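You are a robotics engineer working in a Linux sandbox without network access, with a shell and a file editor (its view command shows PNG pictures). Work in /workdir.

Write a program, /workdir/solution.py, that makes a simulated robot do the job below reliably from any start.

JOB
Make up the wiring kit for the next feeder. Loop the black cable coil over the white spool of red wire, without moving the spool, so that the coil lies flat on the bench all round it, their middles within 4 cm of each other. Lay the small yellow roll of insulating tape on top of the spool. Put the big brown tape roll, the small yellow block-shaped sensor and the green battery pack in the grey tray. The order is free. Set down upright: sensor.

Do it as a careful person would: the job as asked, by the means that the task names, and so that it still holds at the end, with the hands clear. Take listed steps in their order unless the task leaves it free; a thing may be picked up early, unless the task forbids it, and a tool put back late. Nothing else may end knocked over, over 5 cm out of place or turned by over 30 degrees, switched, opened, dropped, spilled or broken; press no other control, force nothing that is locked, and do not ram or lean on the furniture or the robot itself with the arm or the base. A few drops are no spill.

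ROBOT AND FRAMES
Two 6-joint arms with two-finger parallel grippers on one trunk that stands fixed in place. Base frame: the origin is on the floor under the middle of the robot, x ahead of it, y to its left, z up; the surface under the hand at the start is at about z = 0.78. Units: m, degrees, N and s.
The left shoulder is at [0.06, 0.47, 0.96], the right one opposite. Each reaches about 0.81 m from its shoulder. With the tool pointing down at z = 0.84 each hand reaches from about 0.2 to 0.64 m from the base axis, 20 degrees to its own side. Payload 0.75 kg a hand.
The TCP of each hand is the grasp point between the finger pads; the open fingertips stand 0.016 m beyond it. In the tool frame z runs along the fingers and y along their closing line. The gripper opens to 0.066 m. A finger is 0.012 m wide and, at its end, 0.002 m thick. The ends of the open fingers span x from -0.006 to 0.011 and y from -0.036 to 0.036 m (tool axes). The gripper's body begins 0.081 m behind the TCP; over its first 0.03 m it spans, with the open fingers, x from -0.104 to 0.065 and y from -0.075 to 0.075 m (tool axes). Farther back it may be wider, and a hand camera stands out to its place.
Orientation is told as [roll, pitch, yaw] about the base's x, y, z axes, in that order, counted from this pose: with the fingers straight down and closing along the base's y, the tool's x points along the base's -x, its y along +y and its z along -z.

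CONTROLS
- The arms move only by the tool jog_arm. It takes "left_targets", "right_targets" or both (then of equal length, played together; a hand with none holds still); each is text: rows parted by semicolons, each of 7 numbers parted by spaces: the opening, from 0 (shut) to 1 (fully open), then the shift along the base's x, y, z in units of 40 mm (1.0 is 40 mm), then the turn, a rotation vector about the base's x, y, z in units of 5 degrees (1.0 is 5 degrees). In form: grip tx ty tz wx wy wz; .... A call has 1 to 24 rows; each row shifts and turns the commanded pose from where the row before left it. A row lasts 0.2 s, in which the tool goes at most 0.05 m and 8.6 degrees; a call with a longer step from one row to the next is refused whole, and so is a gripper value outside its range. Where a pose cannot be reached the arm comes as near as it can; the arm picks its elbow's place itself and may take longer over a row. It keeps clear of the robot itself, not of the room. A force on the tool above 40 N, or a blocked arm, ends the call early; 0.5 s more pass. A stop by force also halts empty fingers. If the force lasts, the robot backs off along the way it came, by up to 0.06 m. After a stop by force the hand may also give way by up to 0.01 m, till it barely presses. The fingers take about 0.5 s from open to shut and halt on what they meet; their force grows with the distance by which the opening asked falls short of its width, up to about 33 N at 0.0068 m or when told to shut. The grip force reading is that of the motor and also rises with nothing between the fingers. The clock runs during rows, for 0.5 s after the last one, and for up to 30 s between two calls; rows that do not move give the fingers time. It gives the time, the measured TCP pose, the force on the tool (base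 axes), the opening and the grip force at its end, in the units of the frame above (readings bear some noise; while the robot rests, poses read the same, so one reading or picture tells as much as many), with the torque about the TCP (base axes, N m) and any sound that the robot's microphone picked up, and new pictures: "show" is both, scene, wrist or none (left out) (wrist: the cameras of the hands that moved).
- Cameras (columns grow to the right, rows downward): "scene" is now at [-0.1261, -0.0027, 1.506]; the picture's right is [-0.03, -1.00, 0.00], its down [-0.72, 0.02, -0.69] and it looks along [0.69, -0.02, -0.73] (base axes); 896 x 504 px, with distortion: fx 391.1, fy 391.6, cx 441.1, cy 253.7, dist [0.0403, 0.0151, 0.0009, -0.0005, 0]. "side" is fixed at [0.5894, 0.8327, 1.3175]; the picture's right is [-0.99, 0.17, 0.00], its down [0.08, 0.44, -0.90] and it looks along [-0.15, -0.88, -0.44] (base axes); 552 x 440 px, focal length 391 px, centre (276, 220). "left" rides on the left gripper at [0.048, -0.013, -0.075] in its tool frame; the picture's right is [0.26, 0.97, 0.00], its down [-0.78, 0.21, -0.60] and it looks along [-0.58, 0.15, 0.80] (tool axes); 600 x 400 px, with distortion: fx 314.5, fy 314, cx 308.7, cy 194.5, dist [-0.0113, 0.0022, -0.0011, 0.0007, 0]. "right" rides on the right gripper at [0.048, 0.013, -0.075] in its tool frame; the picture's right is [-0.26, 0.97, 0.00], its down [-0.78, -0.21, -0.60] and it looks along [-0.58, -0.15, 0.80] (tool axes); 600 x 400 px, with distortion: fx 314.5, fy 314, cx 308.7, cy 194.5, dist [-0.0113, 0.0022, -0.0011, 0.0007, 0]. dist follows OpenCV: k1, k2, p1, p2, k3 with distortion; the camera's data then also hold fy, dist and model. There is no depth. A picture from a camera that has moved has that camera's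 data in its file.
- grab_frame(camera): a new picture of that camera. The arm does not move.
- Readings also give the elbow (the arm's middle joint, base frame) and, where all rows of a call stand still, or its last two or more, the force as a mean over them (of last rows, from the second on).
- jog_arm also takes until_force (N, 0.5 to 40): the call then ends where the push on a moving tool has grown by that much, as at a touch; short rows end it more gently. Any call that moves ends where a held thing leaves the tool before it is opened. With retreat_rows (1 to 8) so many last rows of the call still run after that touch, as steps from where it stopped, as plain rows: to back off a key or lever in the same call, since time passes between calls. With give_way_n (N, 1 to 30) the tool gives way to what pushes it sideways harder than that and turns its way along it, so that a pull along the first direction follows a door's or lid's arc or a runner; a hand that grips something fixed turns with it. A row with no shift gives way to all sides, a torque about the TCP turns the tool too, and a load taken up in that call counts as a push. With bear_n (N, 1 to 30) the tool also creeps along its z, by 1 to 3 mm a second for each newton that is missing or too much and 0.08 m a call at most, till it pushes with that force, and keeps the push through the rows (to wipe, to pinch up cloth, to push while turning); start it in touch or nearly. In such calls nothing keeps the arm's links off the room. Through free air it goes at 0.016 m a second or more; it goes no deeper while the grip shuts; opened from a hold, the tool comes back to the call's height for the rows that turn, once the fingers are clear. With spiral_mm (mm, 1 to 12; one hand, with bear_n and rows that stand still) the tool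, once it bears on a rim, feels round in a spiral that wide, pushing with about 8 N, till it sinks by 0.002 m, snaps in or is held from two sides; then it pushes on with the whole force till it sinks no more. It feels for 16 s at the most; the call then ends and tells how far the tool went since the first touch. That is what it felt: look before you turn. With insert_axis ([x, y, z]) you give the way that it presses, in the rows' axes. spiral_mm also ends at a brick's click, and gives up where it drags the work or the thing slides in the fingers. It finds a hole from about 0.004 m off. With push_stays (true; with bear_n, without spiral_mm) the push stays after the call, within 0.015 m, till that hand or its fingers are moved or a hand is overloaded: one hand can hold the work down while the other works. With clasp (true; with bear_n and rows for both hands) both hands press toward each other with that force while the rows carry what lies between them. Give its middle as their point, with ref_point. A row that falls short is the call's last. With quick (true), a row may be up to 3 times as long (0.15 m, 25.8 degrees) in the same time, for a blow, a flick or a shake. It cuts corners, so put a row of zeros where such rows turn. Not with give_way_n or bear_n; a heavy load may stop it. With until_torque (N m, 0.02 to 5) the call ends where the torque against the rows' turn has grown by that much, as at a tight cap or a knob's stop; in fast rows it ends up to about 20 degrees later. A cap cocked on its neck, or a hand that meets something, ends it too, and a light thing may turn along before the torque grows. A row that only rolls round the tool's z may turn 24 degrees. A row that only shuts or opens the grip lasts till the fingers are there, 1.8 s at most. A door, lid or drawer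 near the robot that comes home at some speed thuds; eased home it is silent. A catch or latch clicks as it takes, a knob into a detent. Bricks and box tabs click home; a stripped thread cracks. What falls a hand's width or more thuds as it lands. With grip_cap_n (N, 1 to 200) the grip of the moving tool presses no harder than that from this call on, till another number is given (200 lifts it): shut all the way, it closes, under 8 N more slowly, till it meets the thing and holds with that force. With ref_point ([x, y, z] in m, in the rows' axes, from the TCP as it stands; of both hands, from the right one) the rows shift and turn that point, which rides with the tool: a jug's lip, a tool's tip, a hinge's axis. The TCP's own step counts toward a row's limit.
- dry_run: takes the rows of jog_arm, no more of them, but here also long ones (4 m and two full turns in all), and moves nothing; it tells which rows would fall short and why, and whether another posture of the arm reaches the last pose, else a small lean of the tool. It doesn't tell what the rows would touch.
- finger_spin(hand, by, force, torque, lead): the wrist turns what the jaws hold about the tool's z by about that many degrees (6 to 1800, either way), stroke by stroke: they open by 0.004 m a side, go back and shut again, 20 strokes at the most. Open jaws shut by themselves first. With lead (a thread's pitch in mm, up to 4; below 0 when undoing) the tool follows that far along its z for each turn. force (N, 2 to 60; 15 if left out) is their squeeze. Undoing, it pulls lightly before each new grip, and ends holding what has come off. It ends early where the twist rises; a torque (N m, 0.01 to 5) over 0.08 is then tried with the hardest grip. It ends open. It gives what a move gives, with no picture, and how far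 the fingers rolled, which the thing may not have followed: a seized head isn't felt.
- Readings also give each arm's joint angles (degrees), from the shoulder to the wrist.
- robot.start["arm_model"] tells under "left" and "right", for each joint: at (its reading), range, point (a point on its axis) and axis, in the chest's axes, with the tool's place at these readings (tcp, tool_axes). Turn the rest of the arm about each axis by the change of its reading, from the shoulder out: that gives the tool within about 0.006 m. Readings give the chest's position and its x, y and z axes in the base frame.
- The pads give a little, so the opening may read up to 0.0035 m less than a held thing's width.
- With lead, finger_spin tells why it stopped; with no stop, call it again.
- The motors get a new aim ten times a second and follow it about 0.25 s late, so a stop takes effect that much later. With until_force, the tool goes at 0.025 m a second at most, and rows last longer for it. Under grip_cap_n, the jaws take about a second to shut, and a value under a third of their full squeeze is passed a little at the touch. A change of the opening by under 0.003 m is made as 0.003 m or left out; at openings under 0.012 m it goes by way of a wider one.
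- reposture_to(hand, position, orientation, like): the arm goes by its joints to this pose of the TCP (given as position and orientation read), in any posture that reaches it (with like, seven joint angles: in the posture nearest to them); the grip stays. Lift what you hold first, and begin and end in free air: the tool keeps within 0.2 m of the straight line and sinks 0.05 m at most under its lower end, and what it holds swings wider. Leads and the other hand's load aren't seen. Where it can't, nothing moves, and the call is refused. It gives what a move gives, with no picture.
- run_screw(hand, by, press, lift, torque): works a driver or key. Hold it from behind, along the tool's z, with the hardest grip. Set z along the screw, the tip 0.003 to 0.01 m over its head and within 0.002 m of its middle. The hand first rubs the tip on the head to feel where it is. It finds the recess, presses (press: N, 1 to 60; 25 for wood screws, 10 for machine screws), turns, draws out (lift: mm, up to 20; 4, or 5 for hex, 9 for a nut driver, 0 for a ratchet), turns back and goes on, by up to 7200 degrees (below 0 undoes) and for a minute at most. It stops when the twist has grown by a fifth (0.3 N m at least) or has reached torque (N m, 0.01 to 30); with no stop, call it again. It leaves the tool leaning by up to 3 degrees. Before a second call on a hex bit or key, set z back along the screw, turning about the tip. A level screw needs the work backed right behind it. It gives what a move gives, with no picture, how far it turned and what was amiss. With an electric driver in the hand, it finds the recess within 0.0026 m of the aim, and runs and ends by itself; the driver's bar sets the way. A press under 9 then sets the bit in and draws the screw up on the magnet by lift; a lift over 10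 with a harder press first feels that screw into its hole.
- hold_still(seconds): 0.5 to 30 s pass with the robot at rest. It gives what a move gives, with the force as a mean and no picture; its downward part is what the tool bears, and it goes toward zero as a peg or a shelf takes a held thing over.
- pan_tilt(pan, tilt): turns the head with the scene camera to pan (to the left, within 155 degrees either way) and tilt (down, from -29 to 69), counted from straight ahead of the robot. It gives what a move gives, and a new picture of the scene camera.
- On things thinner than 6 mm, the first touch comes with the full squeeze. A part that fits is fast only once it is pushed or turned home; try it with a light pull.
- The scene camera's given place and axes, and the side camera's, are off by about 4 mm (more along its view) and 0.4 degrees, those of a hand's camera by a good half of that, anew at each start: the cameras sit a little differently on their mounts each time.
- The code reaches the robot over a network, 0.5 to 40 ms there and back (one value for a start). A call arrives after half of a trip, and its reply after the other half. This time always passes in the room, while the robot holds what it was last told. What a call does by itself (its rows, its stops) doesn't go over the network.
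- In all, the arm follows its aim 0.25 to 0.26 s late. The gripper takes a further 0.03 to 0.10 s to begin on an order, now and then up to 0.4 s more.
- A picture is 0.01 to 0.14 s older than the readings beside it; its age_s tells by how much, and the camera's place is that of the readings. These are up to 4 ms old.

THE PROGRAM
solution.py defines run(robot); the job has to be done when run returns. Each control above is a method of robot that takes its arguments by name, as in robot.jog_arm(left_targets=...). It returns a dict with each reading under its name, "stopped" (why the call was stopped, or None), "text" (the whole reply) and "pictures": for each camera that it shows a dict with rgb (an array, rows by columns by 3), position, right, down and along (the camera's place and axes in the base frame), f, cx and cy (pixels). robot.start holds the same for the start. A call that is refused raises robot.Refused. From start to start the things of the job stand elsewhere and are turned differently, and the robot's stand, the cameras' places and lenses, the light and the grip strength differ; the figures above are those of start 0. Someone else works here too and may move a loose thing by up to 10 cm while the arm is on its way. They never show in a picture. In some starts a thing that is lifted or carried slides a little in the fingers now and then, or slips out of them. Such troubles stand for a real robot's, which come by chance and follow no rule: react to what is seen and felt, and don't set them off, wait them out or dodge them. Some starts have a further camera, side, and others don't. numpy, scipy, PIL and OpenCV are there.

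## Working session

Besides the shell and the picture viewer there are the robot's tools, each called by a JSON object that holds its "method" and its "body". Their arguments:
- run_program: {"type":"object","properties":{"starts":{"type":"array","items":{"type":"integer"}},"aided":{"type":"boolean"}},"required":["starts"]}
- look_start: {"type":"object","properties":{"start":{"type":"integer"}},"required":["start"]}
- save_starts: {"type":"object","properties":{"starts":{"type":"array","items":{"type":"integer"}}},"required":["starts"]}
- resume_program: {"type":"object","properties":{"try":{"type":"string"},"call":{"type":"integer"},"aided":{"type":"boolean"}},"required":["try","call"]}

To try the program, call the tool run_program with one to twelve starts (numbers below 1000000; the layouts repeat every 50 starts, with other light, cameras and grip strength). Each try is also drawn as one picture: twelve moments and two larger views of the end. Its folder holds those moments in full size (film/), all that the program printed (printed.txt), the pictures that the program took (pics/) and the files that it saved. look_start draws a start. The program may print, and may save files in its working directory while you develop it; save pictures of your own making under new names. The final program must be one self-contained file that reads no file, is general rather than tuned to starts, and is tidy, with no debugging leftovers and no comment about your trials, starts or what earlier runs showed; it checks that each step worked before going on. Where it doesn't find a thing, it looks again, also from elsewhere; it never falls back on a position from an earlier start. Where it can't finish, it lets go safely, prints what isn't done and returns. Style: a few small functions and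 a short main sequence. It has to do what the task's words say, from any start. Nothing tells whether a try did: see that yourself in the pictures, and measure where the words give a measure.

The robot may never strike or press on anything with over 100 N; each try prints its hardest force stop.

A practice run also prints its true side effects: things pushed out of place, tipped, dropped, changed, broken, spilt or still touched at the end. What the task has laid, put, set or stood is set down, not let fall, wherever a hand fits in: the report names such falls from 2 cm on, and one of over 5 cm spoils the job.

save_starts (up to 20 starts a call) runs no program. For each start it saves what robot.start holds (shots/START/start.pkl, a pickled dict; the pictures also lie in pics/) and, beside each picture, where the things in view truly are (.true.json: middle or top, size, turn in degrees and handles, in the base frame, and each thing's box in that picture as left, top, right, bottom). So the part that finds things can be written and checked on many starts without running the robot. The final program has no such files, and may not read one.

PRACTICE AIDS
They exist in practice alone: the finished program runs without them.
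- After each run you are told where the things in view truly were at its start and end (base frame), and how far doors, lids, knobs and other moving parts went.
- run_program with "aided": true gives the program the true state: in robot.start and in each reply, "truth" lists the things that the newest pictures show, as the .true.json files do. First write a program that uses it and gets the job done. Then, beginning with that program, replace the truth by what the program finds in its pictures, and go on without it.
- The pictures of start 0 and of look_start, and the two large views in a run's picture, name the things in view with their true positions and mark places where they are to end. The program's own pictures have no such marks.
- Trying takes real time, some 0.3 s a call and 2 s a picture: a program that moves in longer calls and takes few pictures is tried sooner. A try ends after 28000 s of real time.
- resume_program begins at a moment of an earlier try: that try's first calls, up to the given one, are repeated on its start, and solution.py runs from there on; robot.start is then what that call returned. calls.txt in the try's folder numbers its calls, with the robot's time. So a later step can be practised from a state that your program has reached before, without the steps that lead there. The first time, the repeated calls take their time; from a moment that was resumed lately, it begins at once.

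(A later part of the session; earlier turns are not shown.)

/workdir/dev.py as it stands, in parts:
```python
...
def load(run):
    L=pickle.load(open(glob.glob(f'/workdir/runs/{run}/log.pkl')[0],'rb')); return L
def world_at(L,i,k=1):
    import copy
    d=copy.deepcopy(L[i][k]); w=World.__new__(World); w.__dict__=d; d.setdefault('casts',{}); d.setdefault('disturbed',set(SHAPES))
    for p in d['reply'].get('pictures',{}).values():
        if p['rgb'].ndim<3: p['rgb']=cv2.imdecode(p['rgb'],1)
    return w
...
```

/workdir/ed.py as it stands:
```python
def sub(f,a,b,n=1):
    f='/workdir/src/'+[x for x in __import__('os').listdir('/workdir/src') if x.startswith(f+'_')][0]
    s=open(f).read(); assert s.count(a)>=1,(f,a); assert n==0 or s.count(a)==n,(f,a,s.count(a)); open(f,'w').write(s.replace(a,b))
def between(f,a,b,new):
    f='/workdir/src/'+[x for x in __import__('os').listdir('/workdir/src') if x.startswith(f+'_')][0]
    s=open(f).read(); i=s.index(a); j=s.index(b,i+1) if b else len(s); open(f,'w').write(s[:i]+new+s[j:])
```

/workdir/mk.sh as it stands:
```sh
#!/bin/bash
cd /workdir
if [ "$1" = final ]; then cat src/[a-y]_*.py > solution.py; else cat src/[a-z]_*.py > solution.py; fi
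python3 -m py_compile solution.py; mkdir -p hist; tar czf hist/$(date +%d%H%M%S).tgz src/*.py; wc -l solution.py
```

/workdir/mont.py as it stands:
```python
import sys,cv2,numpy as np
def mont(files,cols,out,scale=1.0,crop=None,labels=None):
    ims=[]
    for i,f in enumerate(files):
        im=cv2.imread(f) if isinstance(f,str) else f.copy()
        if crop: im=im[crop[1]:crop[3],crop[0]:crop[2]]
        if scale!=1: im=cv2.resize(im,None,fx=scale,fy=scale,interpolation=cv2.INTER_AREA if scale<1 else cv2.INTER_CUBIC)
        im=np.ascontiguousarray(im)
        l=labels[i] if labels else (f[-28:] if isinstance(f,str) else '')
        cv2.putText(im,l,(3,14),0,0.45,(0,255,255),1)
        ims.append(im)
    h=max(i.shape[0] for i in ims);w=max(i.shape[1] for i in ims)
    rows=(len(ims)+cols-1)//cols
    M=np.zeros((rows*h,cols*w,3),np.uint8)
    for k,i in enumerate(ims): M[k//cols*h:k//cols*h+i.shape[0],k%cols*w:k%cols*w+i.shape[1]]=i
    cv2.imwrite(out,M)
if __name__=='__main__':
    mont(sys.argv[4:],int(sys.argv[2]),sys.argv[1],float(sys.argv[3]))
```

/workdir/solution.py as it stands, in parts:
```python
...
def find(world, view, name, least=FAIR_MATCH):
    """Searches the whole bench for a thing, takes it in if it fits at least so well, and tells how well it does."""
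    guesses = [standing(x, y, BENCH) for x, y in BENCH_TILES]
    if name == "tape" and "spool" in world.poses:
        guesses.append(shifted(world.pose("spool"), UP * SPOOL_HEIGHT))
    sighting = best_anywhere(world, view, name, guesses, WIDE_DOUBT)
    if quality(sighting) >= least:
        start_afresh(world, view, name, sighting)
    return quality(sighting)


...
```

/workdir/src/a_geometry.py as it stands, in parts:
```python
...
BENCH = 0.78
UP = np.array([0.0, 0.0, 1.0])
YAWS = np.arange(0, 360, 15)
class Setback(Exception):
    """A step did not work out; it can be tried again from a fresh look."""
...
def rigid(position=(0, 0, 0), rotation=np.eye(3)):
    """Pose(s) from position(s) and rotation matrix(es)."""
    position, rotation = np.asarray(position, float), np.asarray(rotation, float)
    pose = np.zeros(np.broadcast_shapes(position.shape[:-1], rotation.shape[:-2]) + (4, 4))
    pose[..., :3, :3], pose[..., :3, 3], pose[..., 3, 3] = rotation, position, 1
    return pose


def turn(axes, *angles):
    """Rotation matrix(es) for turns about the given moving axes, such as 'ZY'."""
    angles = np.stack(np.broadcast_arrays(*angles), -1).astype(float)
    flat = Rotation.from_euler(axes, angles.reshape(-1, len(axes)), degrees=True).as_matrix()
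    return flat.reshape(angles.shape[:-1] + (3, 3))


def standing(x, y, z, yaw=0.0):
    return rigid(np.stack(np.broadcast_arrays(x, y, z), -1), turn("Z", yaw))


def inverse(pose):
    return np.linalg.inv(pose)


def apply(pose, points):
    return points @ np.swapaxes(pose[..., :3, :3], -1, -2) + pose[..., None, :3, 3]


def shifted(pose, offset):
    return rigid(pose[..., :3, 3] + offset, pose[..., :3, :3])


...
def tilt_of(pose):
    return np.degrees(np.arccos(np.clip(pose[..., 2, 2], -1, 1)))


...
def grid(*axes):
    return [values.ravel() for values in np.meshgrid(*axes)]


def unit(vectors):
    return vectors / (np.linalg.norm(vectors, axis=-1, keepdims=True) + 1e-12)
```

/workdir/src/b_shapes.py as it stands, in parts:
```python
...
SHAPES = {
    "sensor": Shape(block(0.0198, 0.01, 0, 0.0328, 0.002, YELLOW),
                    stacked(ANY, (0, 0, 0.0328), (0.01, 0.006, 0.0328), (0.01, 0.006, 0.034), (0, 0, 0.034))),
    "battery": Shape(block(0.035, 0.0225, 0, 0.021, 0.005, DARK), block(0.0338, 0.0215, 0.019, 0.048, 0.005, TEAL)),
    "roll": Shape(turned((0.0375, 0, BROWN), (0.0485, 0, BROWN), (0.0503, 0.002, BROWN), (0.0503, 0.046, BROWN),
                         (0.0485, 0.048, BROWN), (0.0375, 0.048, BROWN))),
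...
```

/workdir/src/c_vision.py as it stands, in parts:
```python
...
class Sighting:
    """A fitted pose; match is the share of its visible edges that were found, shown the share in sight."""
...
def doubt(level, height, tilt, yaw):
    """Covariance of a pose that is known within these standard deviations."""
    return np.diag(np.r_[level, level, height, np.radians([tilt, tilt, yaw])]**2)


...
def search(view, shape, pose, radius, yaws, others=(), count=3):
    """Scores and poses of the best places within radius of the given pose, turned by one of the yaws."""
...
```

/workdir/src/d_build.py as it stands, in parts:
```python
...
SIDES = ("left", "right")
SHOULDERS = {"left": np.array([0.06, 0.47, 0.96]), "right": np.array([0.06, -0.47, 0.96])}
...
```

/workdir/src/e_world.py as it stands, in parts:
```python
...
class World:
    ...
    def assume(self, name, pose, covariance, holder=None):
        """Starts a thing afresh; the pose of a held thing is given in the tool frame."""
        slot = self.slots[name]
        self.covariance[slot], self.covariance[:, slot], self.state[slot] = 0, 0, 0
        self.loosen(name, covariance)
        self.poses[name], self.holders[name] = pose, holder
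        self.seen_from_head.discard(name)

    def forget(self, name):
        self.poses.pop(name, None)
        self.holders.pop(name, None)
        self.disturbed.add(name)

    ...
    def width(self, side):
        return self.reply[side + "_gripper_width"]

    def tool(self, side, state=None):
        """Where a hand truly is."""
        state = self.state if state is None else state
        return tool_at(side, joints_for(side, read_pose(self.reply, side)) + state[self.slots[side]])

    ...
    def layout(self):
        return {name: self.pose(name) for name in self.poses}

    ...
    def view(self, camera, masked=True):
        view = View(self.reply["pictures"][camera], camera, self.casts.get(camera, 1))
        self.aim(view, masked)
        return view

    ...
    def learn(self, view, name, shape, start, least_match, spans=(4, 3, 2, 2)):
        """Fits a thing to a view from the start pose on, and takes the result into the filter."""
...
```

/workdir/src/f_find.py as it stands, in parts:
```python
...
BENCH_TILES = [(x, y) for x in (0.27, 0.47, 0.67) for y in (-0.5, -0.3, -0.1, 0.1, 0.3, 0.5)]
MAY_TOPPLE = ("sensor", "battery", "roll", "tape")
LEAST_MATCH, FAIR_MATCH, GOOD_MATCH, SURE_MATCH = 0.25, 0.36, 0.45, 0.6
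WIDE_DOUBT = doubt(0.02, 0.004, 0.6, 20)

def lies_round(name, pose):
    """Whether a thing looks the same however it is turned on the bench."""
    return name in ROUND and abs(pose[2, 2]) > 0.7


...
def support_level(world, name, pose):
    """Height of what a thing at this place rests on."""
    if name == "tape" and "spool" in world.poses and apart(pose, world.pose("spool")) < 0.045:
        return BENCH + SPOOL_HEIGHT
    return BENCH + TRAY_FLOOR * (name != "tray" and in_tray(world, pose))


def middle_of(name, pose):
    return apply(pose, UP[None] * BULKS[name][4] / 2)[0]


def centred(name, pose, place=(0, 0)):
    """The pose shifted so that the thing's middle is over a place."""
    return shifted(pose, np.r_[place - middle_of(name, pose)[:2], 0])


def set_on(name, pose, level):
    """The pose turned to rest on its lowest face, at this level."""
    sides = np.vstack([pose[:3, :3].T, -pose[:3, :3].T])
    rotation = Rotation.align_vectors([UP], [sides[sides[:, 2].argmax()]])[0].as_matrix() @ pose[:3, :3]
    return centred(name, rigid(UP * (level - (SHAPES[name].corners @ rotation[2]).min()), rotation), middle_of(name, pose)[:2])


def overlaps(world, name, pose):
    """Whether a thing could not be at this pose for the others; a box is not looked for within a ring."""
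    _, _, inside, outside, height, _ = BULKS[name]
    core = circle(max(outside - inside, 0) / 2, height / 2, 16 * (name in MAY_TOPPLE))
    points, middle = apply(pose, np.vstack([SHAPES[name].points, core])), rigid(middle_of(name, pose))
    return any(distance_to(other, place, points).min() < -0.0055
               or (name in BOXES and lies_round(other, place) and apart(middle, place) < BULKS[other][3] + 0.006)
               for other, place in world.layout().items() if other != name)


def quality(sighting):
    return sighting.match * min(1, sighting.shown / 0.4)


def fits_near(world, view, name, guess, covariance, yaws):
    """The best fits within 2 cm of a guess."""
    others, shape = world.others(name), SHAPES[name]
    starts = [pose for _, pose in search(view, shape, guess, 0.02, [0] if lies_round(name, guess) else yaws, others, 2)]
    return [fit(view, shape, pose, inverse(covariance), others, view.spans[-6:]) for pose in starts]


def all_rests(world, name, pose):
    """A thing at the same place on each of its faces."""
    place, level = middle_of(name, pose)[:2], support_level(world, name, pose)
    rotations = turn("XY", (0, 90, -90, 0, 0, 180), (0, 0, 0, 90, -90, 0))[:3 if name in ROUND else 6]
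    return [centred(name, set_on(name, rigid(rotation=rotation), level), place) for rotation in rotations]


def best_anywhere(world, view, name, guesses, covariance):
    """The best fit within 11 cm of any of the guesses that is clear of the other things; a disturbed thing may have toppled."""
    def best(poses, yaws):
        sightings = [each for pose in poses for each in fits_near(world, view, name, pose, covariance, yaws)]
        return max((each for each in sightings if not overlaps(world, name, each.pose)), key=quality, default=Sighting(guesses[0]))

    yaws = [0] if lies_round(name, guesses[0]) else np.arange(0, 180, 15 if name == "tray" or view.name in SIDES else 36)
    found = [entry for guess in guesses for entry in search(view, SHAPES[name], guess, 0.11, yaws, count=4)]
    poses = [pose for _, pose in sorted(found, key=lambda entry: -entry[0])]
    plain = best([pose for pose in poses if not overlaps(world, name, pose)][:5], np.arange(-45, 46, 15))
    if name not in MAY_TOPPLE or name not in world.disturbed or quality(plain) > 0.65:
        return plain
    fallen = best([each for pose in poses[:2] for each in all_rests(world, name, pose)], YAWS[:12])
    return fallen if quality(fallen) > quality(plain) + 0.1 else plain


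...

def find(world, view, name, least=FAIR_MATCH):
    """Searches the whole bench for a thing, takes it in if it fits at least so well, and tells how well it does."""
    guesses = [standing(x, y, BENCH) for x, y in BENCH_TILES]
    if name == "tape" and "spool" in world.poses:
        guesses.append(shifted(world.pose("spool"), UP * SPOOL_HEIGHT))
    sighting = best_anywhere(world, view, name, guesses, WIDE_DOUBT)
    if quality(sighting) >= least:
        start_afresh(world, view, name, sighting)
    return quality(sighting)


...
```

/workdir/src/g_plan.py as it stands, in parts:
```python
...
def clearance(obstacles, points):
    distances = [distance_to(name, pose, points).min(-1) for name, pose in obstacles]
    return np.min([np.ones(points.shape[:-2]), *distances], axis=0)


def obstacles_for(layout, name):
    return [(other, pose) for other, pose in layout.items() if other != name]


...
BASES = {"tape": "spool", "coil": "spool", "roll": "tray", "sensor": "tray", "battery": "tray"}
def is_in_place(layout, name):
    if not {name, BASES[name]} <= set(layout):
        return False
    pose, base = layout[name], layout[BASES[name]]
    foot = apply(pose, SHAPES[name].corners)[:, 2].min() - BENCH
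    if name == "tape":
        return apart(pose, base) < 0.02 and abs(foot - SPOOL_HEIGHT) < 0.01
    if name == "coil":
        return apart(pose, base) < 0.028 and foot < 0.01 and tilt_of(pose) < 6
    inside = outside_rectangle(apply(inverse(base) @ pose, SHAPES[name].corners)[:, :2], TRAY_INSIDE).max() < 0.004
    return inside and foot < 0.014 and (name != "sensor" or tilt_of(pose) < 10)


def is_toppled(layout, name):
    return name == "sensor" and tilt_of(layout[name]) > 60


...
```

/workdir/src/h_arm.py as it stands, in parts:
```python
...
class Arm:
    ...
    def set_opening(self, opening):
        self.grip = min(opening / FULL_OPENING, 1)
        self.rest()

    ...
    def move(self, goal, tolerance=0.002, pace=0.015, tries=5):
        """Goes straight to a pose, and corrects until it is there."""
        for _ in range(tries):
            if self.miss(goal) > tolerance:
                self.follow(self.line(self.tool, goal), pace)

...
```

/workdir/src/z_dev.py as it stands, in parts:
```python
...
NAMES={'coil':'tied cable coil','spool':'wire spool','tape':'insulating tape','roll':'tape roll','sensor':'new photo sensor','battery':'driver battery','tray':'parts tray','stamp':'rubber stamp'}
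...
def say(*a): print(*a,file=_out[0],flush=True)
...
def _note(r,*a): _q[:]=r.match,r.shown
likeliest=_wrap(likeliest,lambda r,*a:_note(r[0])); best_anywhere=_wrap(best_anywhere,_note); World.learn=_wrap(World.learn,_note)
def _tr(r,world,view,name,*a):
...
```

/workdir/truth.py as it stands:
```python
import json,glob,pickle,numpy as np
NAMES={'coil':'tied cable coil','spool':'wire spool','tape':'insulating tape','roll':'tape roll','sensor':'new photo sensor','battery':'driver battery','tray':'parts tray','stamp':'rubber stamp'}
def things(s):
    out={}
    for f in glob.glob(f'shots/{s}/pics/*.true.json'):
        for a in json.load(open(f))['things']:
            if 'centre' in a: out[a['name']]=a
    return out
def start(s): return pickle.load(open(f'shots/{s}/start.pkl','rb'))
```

View /workdir/v/a.png

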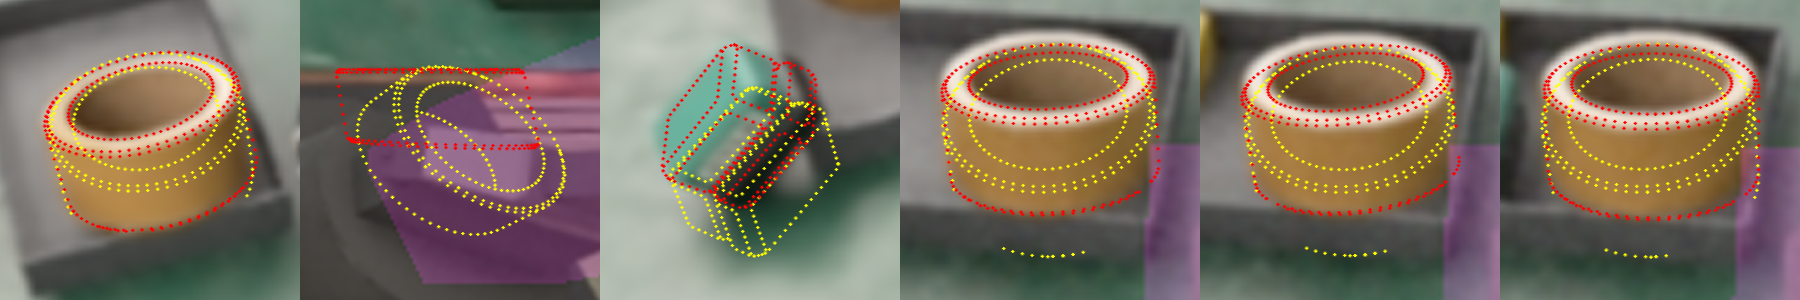

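```bash
cd /workdir; export OMP_NUM_THREADS=1; cp -r src src_before_lean; sed -n '/^def distance_to/,$p' src/b_shapes.py; grep -n "BULKS =" -A16 src/b_shapes.py; cat > e1.py <<'E'
from ed import *
between('f','def set_on(','def overlaps(','''def lowered(name, rotation, place, level):
    """The pose with this rotation that has a thing's middle over a place and its lowest point at a level."""
    return centred(name, rigid(UP * (level - (SHAPES[name].corners @ rotation[2]).min()), rotation), place)


def set_on(name, pose, level):
    """The pose turned to rest on its lowest face, at this level."""
    sides = np.vstack([pose[:3, :3].T, -pose[:3, :3].T])
    rotation = Rotation.align_vectors([UP], [sides[sides[:, 2].argmax()]])[0].as_matrix() @ pose[:3, :3]
    return lowered(name, rotation, middle_of(name, pose)[:2], level)


def is_level(pose):
    return np.abs(pose[2, :3]).max() > np.cos(np.radians(8))


def leans(world, name, pose, slack=0.005):
    """Whether a thing at this pose is tipped, with its raised side on another thing."""
    points = apply(pose, SHAPES[name].points)
    raised = points[(points - middle_of(name, pose)) @ ((UP - pose[:3, :3] @ np.round(pose[2, :3])) * [1, 1, 0]) > 0]
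    return not is_level(pose) and abs(clearance(obstacles_for(world.layout(), name), raised)) < slack


''')
between('f','def best_anywhere(','def find(','''def all_leans(world, name, pose):
    """A thing at the same place, tipped in all the ways in which it may lean on another."""
    place, level = middle_of(name, pose)[:2], support_level(world, name, pose)
    ways, angles = grid(np.arange(0, 360, 45), (12, 24, 36))
    poses = [lowered(name, tip @ pose[:3, :3], place, level) for tip in turn("ZYZ", ways, angles, -ways)]
    return [each for each in poses if leans(world, name, each, 0.015)]


def best_anywhere(world, view, name, guesses, covariance):
    """The best fit within 11 cm of any of the guesses that is clear of the other things.

    A disturbed thing may also have toppled or have come to lean on another, but it has to fit better that way.
    """
    def ranked(poses, yaws, covariance=covariance):
        sightings = [each for pose in poses for each in fits_near(world, view, name, pose, covariance, yaws)]
        return sorted((each for each in sightings if not overlaps(world, name, each.pose)), key=quality, reverse=True)

    yaws = [0] if lies_round(name, guesses[0]) else np.arange(0, 180, 15 if name == "tray" or view.name in SIDES else 36)
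    found = [entry for guess in guesses for entry in search(view, SHAPES[name], guess, 0.11, yaws, count=4)]
    poses = [pose for _, pose in sorted(found, key=lambda entry: -entry[0])]
    plain = ranked([pose for pose in poses if not overlaps(world, name, pose)][:5], np.arange(-45, 46, 15)) + [Sighting(guesses[0])]
    if name not in BASES or name not in world.disturbed or quality(plain[0]) > 0.65:
        return plain[0]
    fallen = ranked([each for pose in poses[:2] * (name in MAY_TOPPLE) for each in all_rests(world, name, pose)], YAWS[:12])
    tipped = ranked([each for pose in poses[:2] + [each.pose for each in fallen[:3]] for each in all_leans(world, name, pose)],
                    (-30, 0, 30), LEANING_DOUBT)
    others = fallen + [each for each in tipped if leans(world, name, each.pose)]
    return max(plain[:1] + others, key=lambda each: quality(each) + 0.1 * (each is plain[0]))


def start_afresh(world, view, name, sighting):
    pose = set_on(name, sighting.pose, support_level(world, name, sighting.pose))
    if name in BASES and leans(world, name, sighting.pose):
        world.assume(name, sighting.pose, LEANING_DOUBT)
    else:
        world.assume(name, pose, doubt(0.02, 0.0005, 0.3, 0.1 if lies_round(name, pose) else 20))
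    world.learn(view, name, SHAPES[name], sighting.pose, LEAST_MATCH)


''')
sub('f','WIDE_DOUBT = doubt(0.02, 0.004, 0.6, 20)','WIDE_DOUBT, LEANING_DOUBT = doubt(0.02, 0.004, 0.6, 20), doubt(0.02, 0.005, 10, 20)')
sub('g','''foot < 0.014 and (name != "sensor" or tilt_of(pose) < 10)''','''foot < 0.014 and is_level(pose) and not is_toppled(layout, name)''')
E
python3 e1.py; cat > o8.py <<'E'
from dev import *
import dev
ims=[]
for run,i,name in (('031_start76',35,'roll'),('031_start76',36,'roll'),('031_start76',55,'battery'),('031_start78',39,'roll'),('031_start78',49,'roll'),('031_start78',63,'roll')):
    L=load(run); w=world_at(L,i,1); w.forget(name); v=w.view('scene')
    tr=[t for t in w.reply['truth'] if t['name']==NAMES[name]]
    t0=time.time(); s=best_anywhere(w,v,name,[standing(x,y,BENCH) for x,y in BENCH_TILES],WIDE_DOUBT); t1=time.time()
    print(run,i,name,tr and (tr[0]['centre'],tr[0]['tilt']),(round(quality(s),2),round(tilt_of(s.pose)),*middle_of(name,s.pose).round(3).tolist()),round(t1-t0,1))
E
python3 o8.py 2>&1 | sed 's/np.float64//g'
```

```text
def distance_to(name, pose, points):
    """Distance of points from a thing; negative inside it."""
    x, y, inside, outside, height, rounding = BULKS[name]
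    local = (points - pose[:3, 3]) @ pose[:3, :3]
    section = np.stack([outside_rectangle(local[..., :2], (x, y)) - (outside - inside) / 2, local[..., 2] - height / 2], -1)
    return outside_rectangle(section, np.array([outside + inside, height]) / 2 - rounding) - rounding


107:BULKS = {"sensor": (0.02, 0.01, 1, 0, 0.035, 0), "battery": (0.035, 0.0225, 1, 0, 0.048, 0.004),
108-         "stamp": (0.031, 0.015, 1, 0, 0.078, 0), "tray": (0.1, 0.07, 0.005, 0, 0.03, 0),
109-         "roll": (0, 0, -0.0375, 0.0503, 0.048, 0), "tape": (0, 0, -0.0168, 0.031, 0.019, 0),
110-         "berth": (0, 0, 1, 0.0503, 0.048, 0), "spool": (0, 0, 1, 0.05, 0.064, 0),
111-         "coil": (0, 0, -0.066, 0.116, 0.05, 0.022)}
112-
113-
114-def outside_rectangle(points, half_sides):
115-    beyond = np.abs(points) - half_sides
116-    return np.linalg.norm(np.maximum(beyond, 0), axis=-1) + np.minimum(beyond.max(-1), 0)
117-
118-
119-def distance_to(name, pose, points):
120-    """Distance of points from a thing; negative inside it."""
121-    x, y, inside, outside, height, rounding = BULKS[name]
122-    local = (points - pose[:3, 3]) @ pose[:3, :3]
123-    section = np.stack([outside_rectangle(local[..., :2], (x, y)) - (outside - inside) / 2, local[..., 2] - height / 2], -1)
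031_start76 35 roll ([0.532, 0.181, 0.821], 17) ((0.68), 17, 0.528, 0.183, 0.827) 12.4
031_start76 36 roll ([0.532, 0.181, 0.821], 17) ((0.16), 0, 0.148, -0.593, 0.804) 7.3
031_start76 55 battery ([0.459, 0.267, 0.821], 39) ((0.57), 39, 0.46, 0.273, 0.819) 13.9
031_start78 39 roll ([0.571, 0.116, 0.821], 17) ((0.45), 22, 0.574, 0.112, 0.816) 15.0
031_start78 49 roll ([0.571, 0.116, 0.821], 17) ((0.47), 23, 0.565, 0.111, 0.825) 14.9
031_start78 63 roll ([0.573, 0.111, 0.82], 17) ((0.44), 118, 0.549, 0.103, 0.838) 16.9
```

```bash
cd /workdir; export OMP_NUM_THREADS=1; cat > e1.py <<'E'
from ed import *
between('f','def leans(','def overlaps(','''def leans(world, name, pose, slack=0.005):
    """Whether a thing at this pose is tipped, with its overhanging side on another thing."""
    points, middle = apply(pose, SHAPES[name].points), middle_of(name, pose)
    foot = points[points[:, 2] < points[:, 2].min() + 0.003].mean(0)
    overhang = points[(points - middle)[:, :2] @ (middle - foot)[:2] >= 0]
    return not is_level(pose) and abs(clearance(obstacles_for(world.layout(), name), overhang)) < slack


''')
E
python3 e1.py; python3 o8.py 2>&1 | sed 's/np.float64//g'; (timeout 1500 python3 rp.py 032 026 > rp_lean.txt 2>&1 &) ; cat > x6.py <<'E'
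_carry=carry; DROPPED=set()
def carry(arm,*a,**k):
    name=arm.load; goal=_carry(arm,*a,**k)
    rng=np.random.default_rng(int(abs(arm.tool[0,3])*1e6))
    if name not in DROPPED and name in ('sensor','battery','roll','coil') and rng.random()<.6:
        DROPPED.add(name); w=arm.world; here=w.pose(name)[:3,3]
        if name=='coil': way=unit((SHOULDERS[arm.side]-here)*[1,1,0])*rng.uniform(.04,.11)
        else:
            t=w.pose('tray'); loc=(inverse(t)@w.pose(name))[:3,3]; sh=apply(inverse(t),SHOULDERS[arm.side][None])[0]
            way=t[:3,1]*(np.sign(sh[1])*(.068+rng.uniform(-.03,.015)*(.5 if name=='sensor' else 1))-loc[1])
        arm.move(shifted(arm.tool,way),.005); say('DROP',name,'c',CALLS[0])
        try: arm.set_opening(arm.world.width(arm.side)+.02)
        except Setback: pass
        arm.set_opening(0); raise Setback('dropped on purpose')
    return goal
E
sleep 420; cat rp_lean.txt | cut -c1-700
```

```text
031_start76 35 roll ([0.532, 0.181, 0.821], 17) ((0.68), 17, 0.528, 0.183, 0.827) 17.5
031_start76 36 roll ([0.532, 0.181, 0.821], 17) ((0.16), 0, 0.148, -0.593, 0.804) 10.0
031_start76 55 battery ([0.459, 0.267, 0.821], 39) ((0.57), 40, 0.462, 0.275, 0.818) 21.2
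031_start78 39 roll ([0.571, 0.116, 0.821], 17) ((0.45), 22, 0.574, 0.112, 0.816) 25.3
031_start78 49 roll ([0.571, 0.116, 0.821], 17) ((0.47), 23, 0.565, 0.111, 0.825) 20.2
031_start78 63 roll ([0.573, 0.111, 0.82], 17) ((0.44), 118, 0.549, 0.103, 0.838) 23.4
```

```bash
cd /workdir; sleep 500; cat rp_lean.txt | cut -c1-700; pgrep -f rp.py | wc -l
```

```text
4
```

```bash
cd /workdir; cat rp_lean.txt | cut -c1-700; pgrep -af rp.py; ls -la solution.py src
```

```text
-rw-r--r-- 1 agent agent 90971 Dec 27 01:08 solution.py

src:
total 128
drwxr-xr-x  2 agent agent  4096 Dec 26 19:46 .
drwxr-xr-x 11 agent agent  4096 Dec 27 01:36 ..
-rw-r--r--  1 agent agent  2866 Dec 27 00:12 a_geometry.py
-rw-r--r--  1 agent agent  7104 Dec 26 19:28 b_shapes.py
-rw-r--r--  1 agent agent 12578 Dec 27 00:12 c_vision.py
-rw-r--r--  1 agent agent  3961 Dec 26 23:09 d_build.py
-rw-r--r--  1 agent agent  6246 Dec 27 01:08 e_world.py
-rw-r--r--  1 agent agent  3195 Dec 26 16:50 exp2.py
-rw-r--r--  1 agent agent 15621 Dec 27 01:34 f_find.py
-rw-r--r--  1 agent agent 16457 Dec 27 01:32 g_plan.py
-rw-r--r--  1 agent agent  6065 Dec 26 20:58 h_arm.py
-rw-r--r--  1 agent agent 16502 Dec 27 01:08 i_job.py
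-rw-r--r--  1 agent agent  1400 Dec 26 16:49 kin0.py
-rw-r--r--  1 agent agent  5387 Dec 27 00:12 z_dev.py
```

```bash
cd /workdir; export OMP_NUM_THREADS=1; cat > e1.py <<'E'
from ed import *
between('f','def all_leans(','def start_afresh(','''def all_leans(world, name, pose):
    """A thing at the same place, tipped in all the ways in which it may lean on another."""
    place, level = middle_of(name, pose)[:2], support_level(world, name, pose)
    ways, angles = grid(np.arange(0, 360, 45), (12, 24, 36))
    poses = [lowered(name, tip @ pose[:3, :3], place, level) for tip in turn("ZYZ", ways, angles, -ways)]
    return [each for each in poses if leans(world, name, each, 0.015)]


def ranked_fits(world, view, name, guesses, covariance, yaws):
    """The fits near the guesses that are clear of the other things, the best first."""
    sightings = [each for guess in guesses for each in fits_near(world, view, name, guess, covariance, yaws)]
    return sorted((each for each in sightings if not overlaps(world, name, each.pose)), key=quality, reverse=True)


def best_anywhere(world, view, name, guesses, covariance, may_lean=False):
    """The best fit within 11 cm of any of the guesses; a disturbed thing may have toppled, if it fits clearly better so."""
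    yaws = [0] if lies_round(name, guesses[0]) else np.arange(0, 180, 15 if name == "tray" or view.name in SIDES else 36)
    found = [entry for guess in guesses for entry in search(view, SHAPES[name], guess, 0.11, yaws, count=4)]
    poses = [pose for _, pose in sorted(found, key=lambda entry: -entry[0])]
    free = [pose for pose in poses if not overlaps(world, name, pose)][:5]
    plain = next(iter(ranked_fits(world, view, name, free, covariance, np.arange(-45, 46, 15))), Sighting(guesses[0]))
    if name not in BASES or name not in world.disturbed or quality(plain) > 0.65:
        return plain
    rests = [each for pose in poses[:2] if name in MAY_TOPPLE for each in all_rests(world, name, pose)]
    fallen = ranked_fits(world, view, name, rests, covariance, YAWS[:12])
    if may_lean and max(map(quality, [plain, *fallen])) < 0.56:
        tipped = [each for pose in poses[:2] + [each.pose for each in fallen[:3]] for each in all_leans(world, name, pose)]
        fallen += [each for each in ranked_fits(world, view, name, tipped, LEANING_DOUBT, (-30, 0, 30)) if leans(world, name, each.pose)]
    return max([plain, *fallen], key=lambda each: quality(each) + 0.1 * (each is plain))


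''')
sub('f','sighting = best_anywhere(world, view, name, guesses, WIDE_DOUBT)','sighting = best_anywhere(world, view, name, guesses, WIDE_DOUBT, may_lean=True)')
E
python3 e1.py; sed -i 's/BENCH_TILES\],WIDE_DOUBT)/BENCH_TILES],WIDE_DOUBT,True)/' o8.py; python3 o8.py 2>&1 | sed 's/np.float64//g'; sed -i 's/best_anywhere=_wrap(best_anywhere,_note)/best_anywhere=_wrap(best_anywhere,lambda r,*a,**k:_note(r))/' src/z_dev.py; ./mk.sh; cat x6.py >> solution.py; python3 -m py_compile solution.py
```

```text
031_start76 35 roll ([0.532, 0.181, 0.821], 17) ((0.68), 17, 0.528, 0.183, 0.827) 12.2
031_start76 36 roll ([0.532, 0.181, 0.821], 17) ((0.16), 0, 0.148, -0.593, 0.804) 7.1
031_start76 55 battery ([0.459, 0.267, 0.821], 39) ((0.57), 40, 0.462, 0.275, 0.818) 14.9
031_start78 39 roll ([0.571, 0.116, 0.821], 17) ((0.45), 22, 0.574, 0.112, 0.816) 18.7
031_start78 49 roll ([0.571, 0.116, 0.821], 17) ((0.47), 23, 0.565, 0.111, 0.825) 18.2
031_start78 63 roll ([0.573, 0.111, 0.82], 17) ((0.44), 118, 0.549, 0.103, 0.838) 19.4
1848 solution.py
```

{"method": "run_program", "body": {"starts": [88,89,101,102,103,106], "aided": true}}

```text
start 88: the program ran to its end; ended at 883 s after 285 calls; force stops 0; side effects: new sensor tipped; tray was pushed out of place; new sensor was dropped, not set down; new photo sensor was let fall 7 cm into its place; picture: runs/033_start88/film.png
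truly, at the start (base frame, m): tied cable coil middle [0.502, -0.337, 0.805], turned -88.0 degrees; assembly bench near end top [0.6, -0.2, 0.78], turned 180.0 degrees; insulating tape middle [0.31, -0.165, 0.789], turned 122.0 degrees; wire spool middle [0.433, -0.092, 0.812], turned 180.0 degrees; tape roll middle [0.347, 0.134, 0.804], turned -108.0 degrees; parts tray top [0.617, 0.029, 0.784], turned -65.0 degrees; new photo sensor middle [0.235, 0.192, 0.797], turned 122.0 degrees; driver battery middle [0.441, 0.341, 0.804], turned -130.0 degrees; parts tray middle [0.617, 0.029, 0.795], turned -65.0 degrees
truly, at the end (base frame, m): tied cable coil middle [0.43, -0.091, 0.805], turned -103.0 degrees; assembly bench near end top [0.6, -0.2, 0.78], turned 180.0 degrees; insulating tape middle [0.435, -0.093, 0.853], turned 119.0 degrees; wire spool middle [0.433, -0.092, 0.812], turned 180.0 degrees; tape roll middle [0.586, 0.023, 0.807], turned -107.0 degrees; parts tray top [0.581, 0.065, 0.784], turned -71.0 degrees; new photo sensor middle [0.543, 0.079, 0.793], turned -62.0 degrees; driver battery middle [0.581, 0.119, 0.807], turned -72.0 degrees; test feeder plug middle [0.4, -0.6, 0.828], turned 180.0 degrees; rubber stamp middle [0.4, 0.45, 0.819], turned 180.0 degrees; ink pad middle [0.36, 0.62, 0.788], turned 180.0 degrees; test feeder outfeed shaft middle [0.454, -0.827, 0.896], turned to 0.0 degrees (shut 0.0, open 360.0); test feeder outfeed shaft middle [0.489, -0.827, 0.913], turned to 0.0 degrees (shut 0.0, open 360.0); test feeder outfeed shaft middle [0.525, -0.827, 0.931], turned to 0.0 degrees (shut 0.0, open 360.0); test feeder outfeed shaft middle [0.561, -0.827, 0.949], turned to 0.0 degrees (shut 0.0, open 360.0); test feeder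 gate middle [0.574, -0.827, 1.171], slid to 0.0037 (shut 0.0, open 0.008)
truly, parts that move: test feeder outfeed shaft turns from 0 (shut) to 360 (open) degrees: 0 at the start, 0 to 0 on the way, 0 at the end; test feeder gate slides from 0 (shut) to 8 (open) mm: 3.7 at the start, 3.7 to 3.7 on the way, 3.7 at the end; test feeder gate knob turns from 0 (shut) to 180 (open) degrees: 90 at the start, 90 to 90 on the way, 90 at the end; test feeder outfeed shaft turns from 0 (shut) to 360 (open) degrees: 0 at the start, 0 to 0 on the way, 0 at the end; test feeder outfeed shaft turns from 0 (shut) to 360 (open) degrees: 0 at the start, 0 to 0 on the way, 0 at the end; test feeder outfeed shaft turns from 0 (shut) to 360 (open) degrees: 0 at the start, 0 to 0 on the way, 0 at the end; test feeder outfeed shaft turns from 0 (shut) to 360 (open) degrees: 0 at the start, 0 to 0 on the way, 0 at the end; test feeder outfeed shaft turns from 0 (shut) to 360 (open) degrees: 0 at the start, 0 to 0 on the way, 0 at the end

start 89: the program ran to its end; ended at 617 s after 279 calls; force stops 0; side effects: none; picture: runs/033_start89/film.png
truly, at the start (base frame, m): tied cable coil middle [0.397, -0.364, 0.805], turned 78.0 degrees; assembly bench near end top [0.65, -0.2, 0.78], turned 180.0 degrees; insulating tape middle [0.348, -0.15, 0.789], turned -28.0 degrees; wire spool middle [0.583, -0.117, 0.812], turned 180.0 degrees; tape roll middle [0.369, 0.091, 0.804], turned 79.0 degrees; parts tray top [0.631, 0.168, 0.784], turned -155.0 degrees; new photo sensor middle [0.313, 0.274, 0.797], turned 10.0 degrees; driver battery middle [0.42, 0.371, 0.804], turned -109.0 degrees; rubber stamp middle [0.45, 0.45, 0.819], turned 180.0 degrees
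truly, at the end (base frame, m): tied cable coil middle [0.585, -0.119, 0.805], turned 107.0 degrees; assembly bench near end top [0.65, -0.2, 0.78], turned 180.0 degrees; insulating tape middle [0.585, -0.115, 0.853], turned -68.0 degrees; wire spool middle [0.583, -0.117, 0.812], turned 180.0 degrees; tape roll middle [0.667, 0.189, 0.807], turned 53.0 degrees; parts tray top [0.631, 0.167, 0.784], turned -155.0 degrees; new photo sensor middle [0.561, 0.179, 0.8], turned 24.0 degrees; driver battery middle [0.585, 0.136, 0.818], turned -35.0 degrees; test feeder plug middle [0.45, -0.6, 0.828], turned 180.0 degrees; ink pad middle [0.41, 0.62, 0.788], turned 180.0 degrees; rubber stamp middle [0.45, 0.45, 0.819], turned 180.0 degrees; test feeder outfeed shaft middle [0.504, -0.827, 0.896], turned to 0.0 degrees (shut 0.0, open 360.0); test feeder outfeed shaft middle [0.539, -0.827, 0.913], turned to 0.0 degrees (shut 0.0, open 360.0); test feeder outfeed shaft middle [0.575, -0.827, 0.931], turned to 0.0 degrees (shut 0.0, open 360.0); test feeder outfeed shaft middle [0.611, -0.827, 0.949], turned to 0.0 degrees (shut 0.0, open 360.0); test feeder gate knob middle [0.6, -0.858, 1.138], turned to 90.0 degrees (shut 0.0, open 180.0)
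truly, parts that move: test feeder outfeed shaft turns from 0 (shut) to 360 (open) degrees: 0 at the start, 0 to 0 on the way, 0 at the end; test feeder outfeed shaft turns from 0 (shut) to 360 (open) degrees: 0 at the start, 0 to 0 on the way, 0 at the end; test feeder gate knob turns from 0 (shut) to 180 (open) degrees: 90 at the start, 90 to 90 on the way, 90 at the end; test feeder gate slides from 0 (shut) to 8 (open) mm: 3.7 at the start, 3.7 to 3.7 on the way, 3.7 at the end; test feeder outfeed shaft turns from 0 (shut) to 360 (open) degrees: 0 at the start, 0 to 0 on the way, 0 at the end; test feeder outfeed shaft turns from 0 (shut) to 360 (open) degrees: 0 at the start, 0 to 0 on the way, 0 at the end; test feeder outfeed shaft turns from 0 (shut) to 360 (open) degrees: 0 at the start, 0 to 0 on the way, 0 at the end

start 101: the program ran to its end; ended at 565 s after 234 calls; force stops 0; side effects: coil was dropped, not set down; picture: runs/033_start101/film.png
truly, at the start (base frame, m): tied cable coil middle [0.4, -0.396, 0.805], turned 83.0 degrees; assembly bench near end top [0.6, -0.25, 0.78], turned -180.0 degrees; insulating tape middle [0.29, -0.211, 0.789], turned -74.0 degrees; wire spool middle [0.413, -0.185, 0.812], turned -180.0 degrees; tape roll middle [0.374, 0.096, 0.804], turned -17.0 degrees; parts tray top [0.522, 0.098, 0.784], turned 90.0 degrees; new photo sensor middle [0.219, 0.253, 0.797], turned -131.0 degrees; driver battery middle [0.265, 0.33, 0.804], turned -176.0 degrees; parts tray middle [0.522, 0.098, 0.795], turned 90.0 degrees; rubber stamp middle [0.4, 0.4, 0.819], turned -180.0 degrees; pliers middle [0.649, 0.308, 0.788], turned 180.0 degrees; test record pad middle [0.62, 0.45, 0.783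], turned -180.0 degrees
truly, at the end (base frame, m): tied cable coil middle [0.401, -0.182, 0.805], turned 77.0 degrees; assembly bench near end top [0.6, -0.25, 0.78], turned -180.0 degrees; insulating tape middle [0.412, -0.183, 0.853], turned -75.0 degrees; wire spool middle [0.41, -0.182, 0.812], turned -178.0 degrees; tape roll middle [0.523, 0.061, 0.807], turned 54.0 degrees; parts tray top [0.522, 0.098, 0.784], turned 90.0 degrees; new photo sensor middle [0.481, 0.135, 0.8], turned 91.0 degrees; driver battery middle [0.541, 0.156, 0.807], turned 180.0 degrees; test feeder plug middle [0.4, -0.65, 0.828], turned -180.0 degrees; ink pad middle [0.36, 0.57, 0.788], turned -180.0 degrees; rubber stamp middle [0.4, 0.4, 0.819], turned -180.0 degrees; test feeder outfeed shaft middle [0.454, -0.877, 0.896], turned to 0.0 degrees (shut 0.0, open 360.0); test feeder outfeed shaft middle [0.489, -0.877, 0.913], turned to 0.0 degrees (shut 0.0, open 360.0); test feeder outfeed shaft middle [0.526, -0.877, 0.931], turned to 0.0 degrees (shut 0.0, open 360.0); test record pad middle [0.62, 0.59, 0.783], turned -180.0 degrees; test feeder outfeed shaft middle [0.561, -0.877, 0.949], turned to 0.0 degrees (shut 0.0, open 360.0)
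truly, parts that move: test feeder outfeed shaft turns from 0 (shut) to 360 (open) degrees: 0 at the start, 0 to 0 on the way, 0 at the end; test feeder outfeed shaft turns from 0 (shut) to 360 (open) degrees: 0 at the start, 0 to 0 on the way, 0 at the end; test feeder outfeed shaft turns from 0 (shut) to 360 (open) degrees: 0 at the start, 0 to 0 on the way, 0 at the end; test feeder outfeed shaft turns from 0 (shut) to 360 (open) degrees: 0 at the start, 0 to 0 on the way, 0 at the end

start 102: the program ran to its end; ended at 574 s after 235 calls; force stops 0; side effects: new sensor tipped; coil was dropped, not set down; picture: runs/033_start102/film.png
truly, at the start (base frame, m): tied cable coil middle [0.492, -0.366, 0.805], turned 83.0 degrees; assembly bench near end top [0.65, -0.2, 0.78], turned 180.0 degrees; insulating tape middle [0.354, -0.177, 0.789], turned -151.0 degrees; wire spool middle [0.468, -0.122, 0.812], turned 180.0 degrees; tape roll middle [0.338, 0.132, 0.804], turned 113.0 degrees; parts tray top [0.659, 0.155, 0.784], turned -73.0 degrees; new photo sensor middle [0.274, 0.351, 0.797], turned 126.0 degrees; driver battery middle [0.506, 0.244, 0.804], turned -43.0 degrees; rubber stamp middle [0.45, 0.45, 0.819], turned 180.0 degrees; parts tray middle [0.659, 0.155, 0.795], turned -73.0 degrees
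truly, at the end (base frame, m): tied cable coil middle [0.459, -0.135, 0.805], turned 66.0 degrees; assembly bench near end top [0.65, -0.2, 0.78], turned 180.0 degrees; insulating tape middle [0.47, -0.12, 0.853], turned -152.0 degrees; wire spool middle [0.47, -0.122, 0.812], turned 179.0 degrees; tape roll middle [0.669, 0.116, 0.807], turned 100.0 degrees; parts tray top [0.659, 0.155, 0.784], turned -73.0 degrees; new photo sensor middle [0.677, 0.205, 0.8], turned 31.0 degrees; driver battery middle [0.622, 0.199, 0.807], turned -73.0 degrees; test feeder plug middle [0.45, -0.6, 0.828], turned 180.0 degrees; ink pad middle [0.41, 0.62, 0.788], turned 180.0 degrees; rubber stamp middle [0.45, 0.45, 0.819], turned 180.0 degrees; test feeder outfeed shaft middle [0.504, -0.827, 0.896], turned to 0.0 degrees (shut 0.0, open 360.0); test feeder outfeed shaft middle [0.539, -0.827, 0.913], turned to 0.0 degrees (shut 0.0, open 360.0); test feeder outfeed shaft middle [0.575, -0.827, 0.931], turned to 0.0 degrees (shut 0.0, open 360.0); test feeder outfeed shaft middle [0.611, -0.827, 0.949], turned to 0.0 degrees (shut 0.0, open 360.0); test feeder gate knob middle [0.6, -0.858, 1.138], turned to 90.0 degrees (shut 0.0, open 180.0)
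truly, parts that move: test feeder outfeed shaft turns from 0 (shut) to 360 (open) degrees: 0 at the start, 0 to 0 on the way, 0 at the end; test feeder outfeed shaft turns from 0 (shut) to 360 (open) degrees: 0 at the start, 0 to 0 on the way, 0 at the end; test feeder outfeed shaft turns from 0 (shut) to 360 (open) degrees: 0 at the start, 0 to 0 on the way, 0 at the end; test feeder outfeed shaft turns from 0 (shut) to 360 (open) degrees: 0 at the start, 0 to 0 on the way, 0 at the end; test feeder gate knob turns from 0 (shut) to 180 (open) degrees: 90 at the start, 90 to 90 on the way, 90 at the end; test feeder outfeed shaft turns from 0 (shut) to 360 (open) degrees: 0 at the start, 0 to 0 on the way, 0 at the end; test feeder gate slides from 0 (shut) to 8 (open) mm: 3.7 at the start, 3.7 to 3.7 on the way, 3.7 at the end

start 103: the program ran to its end; ended at 655 s after 291 calls; force stops 0; side effects: none; picture: runs/033_start103/film.png
truly, at the start (base frame, m): tied cable coil middle [0.486, -0.355, 0.805], turned 179.0 degrees; assembly bench near end top [0.6, -0.25, 0.78], turned 180.0 degrees; insulating tape middle [0.274, -0.302, 0.789], turned -19.0 degrees; wire spool middle [0.377, -0.156, 0.812], turned 180.0 degrees; tape roll middle [0.318, 0.106, 0.804], turned -86.0 degrees; parts tray top [0.611, -0.043, 0.784], turned 17.0 degrees; new photo sensor middle [0.274, 0.278, 0.797], turned -123.0 degrees; driver battery middle [0.463, 0.303, 0.804], turned 154.0 degrees; rubber stamp middle [0.4, 0.4, 0.819], turned 180.0 degrees; parts tray middle [0.611, -0.043, 0.795], turned 17.0 degrees
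truly, at the end (base frame, m): tied cable coil middle [0.375, -0.158, 0.805], turned -164.0 degrees; assembly bench near end top [0.6, -0.25, 0.78], turned 180.0 degrees; insulating tape middle [0.377, -0.155, 0.853], turned -11.0 degrees; wire spool middle [0.377, -0.156, 0.812], turned 180.0 degrees; tape roll middle [0.621, -0.062, 0.807], turned -126.0 degrees; parts tray top [0.58, -0.072, 0.784], turned 17.0 degrees; new photo sensor middle [0.55, -0.119, 0.8], turned -179.0 degrees; driver battery middle [0.526, -0.066, 0.807], turned -163.0 degrees; test feeder plug middle [0.4, -0.65, 0.828], turned 180.0 degrees; ink pad middle [0.36, 0.57, 0.788], turned 180.0 degrees; rubber stamp middle [0.4, 0.4, 0.819], turned 180.0 degrees; test feeder outfeed shaft middle [0.454, -0.877, 0.896], turned to 0.0 degrees (shut 0.0, open 360.0); test feeder outfeed shaft middle [0.489, -0.877, 0.913], turned to 0.0 degrees (shut 0.0, open 360.0); test feeder outfeed shaft middle [0.525, -0.877, 0.931], turned to 0.0 degrees (shut 0.0, open 360.0); test record pad middle [0.62, 0.59, 0.783], turned 180.0 degrees; test feeder outfeed shaft middle [0.561, -0.877, 0.949], turned to 0.0 degrees (shut 0.0, open 360.0)
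truly, parts that move: test feeder outfeed shaft turns from 0 (shut) to 360 (open) degrees: 0 at the start, 0 to 0 on the way, 0 at the end; test feeder gate slides from 0 (shut) to 8 (open) mm: 3.7 at the start, 3.7 to 3.7 on the way, 3.7 at the end; test feeder gate knob turns from 0 (shut) to 180 (open) degrees: 90 at the start, 90 to 90 on the way, 90 at the end; test feeder outfeed shaft turns from 0 (shut) to 360 (open) degrees: 0 at the start, 0 to 0 on the way, 0 at the end; test feeder outfeed shaft turns from 0 (shut) to 360 (open) degrees: 0 at the start, 0 to 0 on the way, 0 at the end; test feeder outfeed shaft turns from 0 (shut) to 360 (open) degrees: 0 at the start, 0 to 0 on the way, 0 at the end; test feeder outfeed shaft turns from 0 (shut) to 360 (open) degrees: 0 at the start, 0 to 0 on the way, 0 at the end

start 106: the program ran to its end; ended at 710 s after 276 calls; force stops 0; side effects: none; picture: runs/033_start106/film.png
truly, at the start (base frame, m): tied cable coil middle [0.45, -0.32, 0.805], turned -180.0 degrees; assembly bench near end top [0.65, -0.15, 0.78], turned -180.0 degrees; insulating tape middle [0.32, -0.03, 0.789], turned 77.0 degrees; wire spool middle [0.448, -0.098, 0.812], turned -180.0 degrees; tape roll middle [0.386, 0.176, 0.804], turned -134.0 degrees; parts tray top [0.621, 0.164, 0.784], turned 37.0 degrees; new photo sensor middle [0.274, 0.315, 0.797], turned -172.0 degrees; driver battery middle [0.547, 0.448, 0.804], turned 31.0 degrees; rubber stamp middle [0.45, 0.5, 0.819], turned -180.0 degrees; parts tray middle [0.621, 0.164, 0.795], turned 37.0 degrees; pliers middle [0.699, 0.408, 0.788], turned 180.0 degrees
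truly, at the end (base frame, m): tied cable coil middle [0.449, -0.099, 0.805], turned 109.0 degrees; assembly bench near end top [0.65, -0.15, 0.78], turned -180.0 degrees; insulating tape middle [0.445, -0.101, 0.853], turned 62.0 degrees; wire spool middle [0.448, -0.098, 0.812], turned 180.0 degrees; tape roll middle [0.648, 0.189, 0.807], turned -118.0 degrees; parts tray top [0.621, 0.164, 0.784], turned 37.0 degrees; new photo sensor middle [0.554, 0.166, 0.8], turned -143.0 degrees; driver battery middle [0.59, 0.121, 0.805], turned -22.0 degrees; test feeder plug middle [0.45, -0.55, 0.828], turned -180.0 degrees; rubber stamp middle [0.45, 0.5, 0.819], turned -180.0 degrees; ink pad middle [0.41, 0.67, 0.788], turned -180.0 degrees; test feeder outfeed shaft middle [0.504, -0.777, 0.896], turned to 0.0 degrees (shut 0.0, open 360.0); test feeder outfeed shaft middle [0.539, -0.777, 0.913], turned to 0.0 degrees (shut 0.0, open 360.0); test feeder outfeed shaft middle [0.576, -0.777, 0.931], turned to 0.0 degrees (shut 0.0, open 360.0); test feeder gate knob middle [0.601, -0.808, 1.138], turned to 90.0 degrees (shut 0.0, open 180.0); test feeder outfeed shaft middle [0.611, -0.777, 0.949], turned to 0.0 degrees (shut 0.0, open 360.0)
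truly, parts that move: test feeder outfeed shaft turns from 0 (shut) to 360 (open) degrees: 0 at the start, 0 to 0 on the way, 0 at the end; test feeder outfeed shaft turns from 0 (shut) to 360 (open) degrees: 0 at the start, 0 to 0 on the way, 0 at the end; test feeder gate knob turns from 0 (shut) to 180 (open) degrees: 90 at the start, 90 to 90 on the way, 90 at the end; test feeder outfeed shaft turns from 0 (shut) to 360 (open) degrees: 0 at the start, 0 to 0 on the way, 0 at the end; test feeder gate slides from 0 (shut) to 8 (open) mm: 3.7 at the start, 3.7 to 3.7 on the way, 3.7 at the end; test feeder outfeed shaft turns from 0 (shut) to 360 (open) degrees: 0 at the start, 0 to 0 on the way, 0 at the end; test feeder outfeed shaft turns from 0 (shut) to 360 (open) degrees: 0 at the start, 0 to 0 on the way, 0 at the end; test feeder outfeed shaft turns from 0 (shut) to 360 (open) degrees: 0 at the start, 0 to 0 on the way, 0 at the end
```

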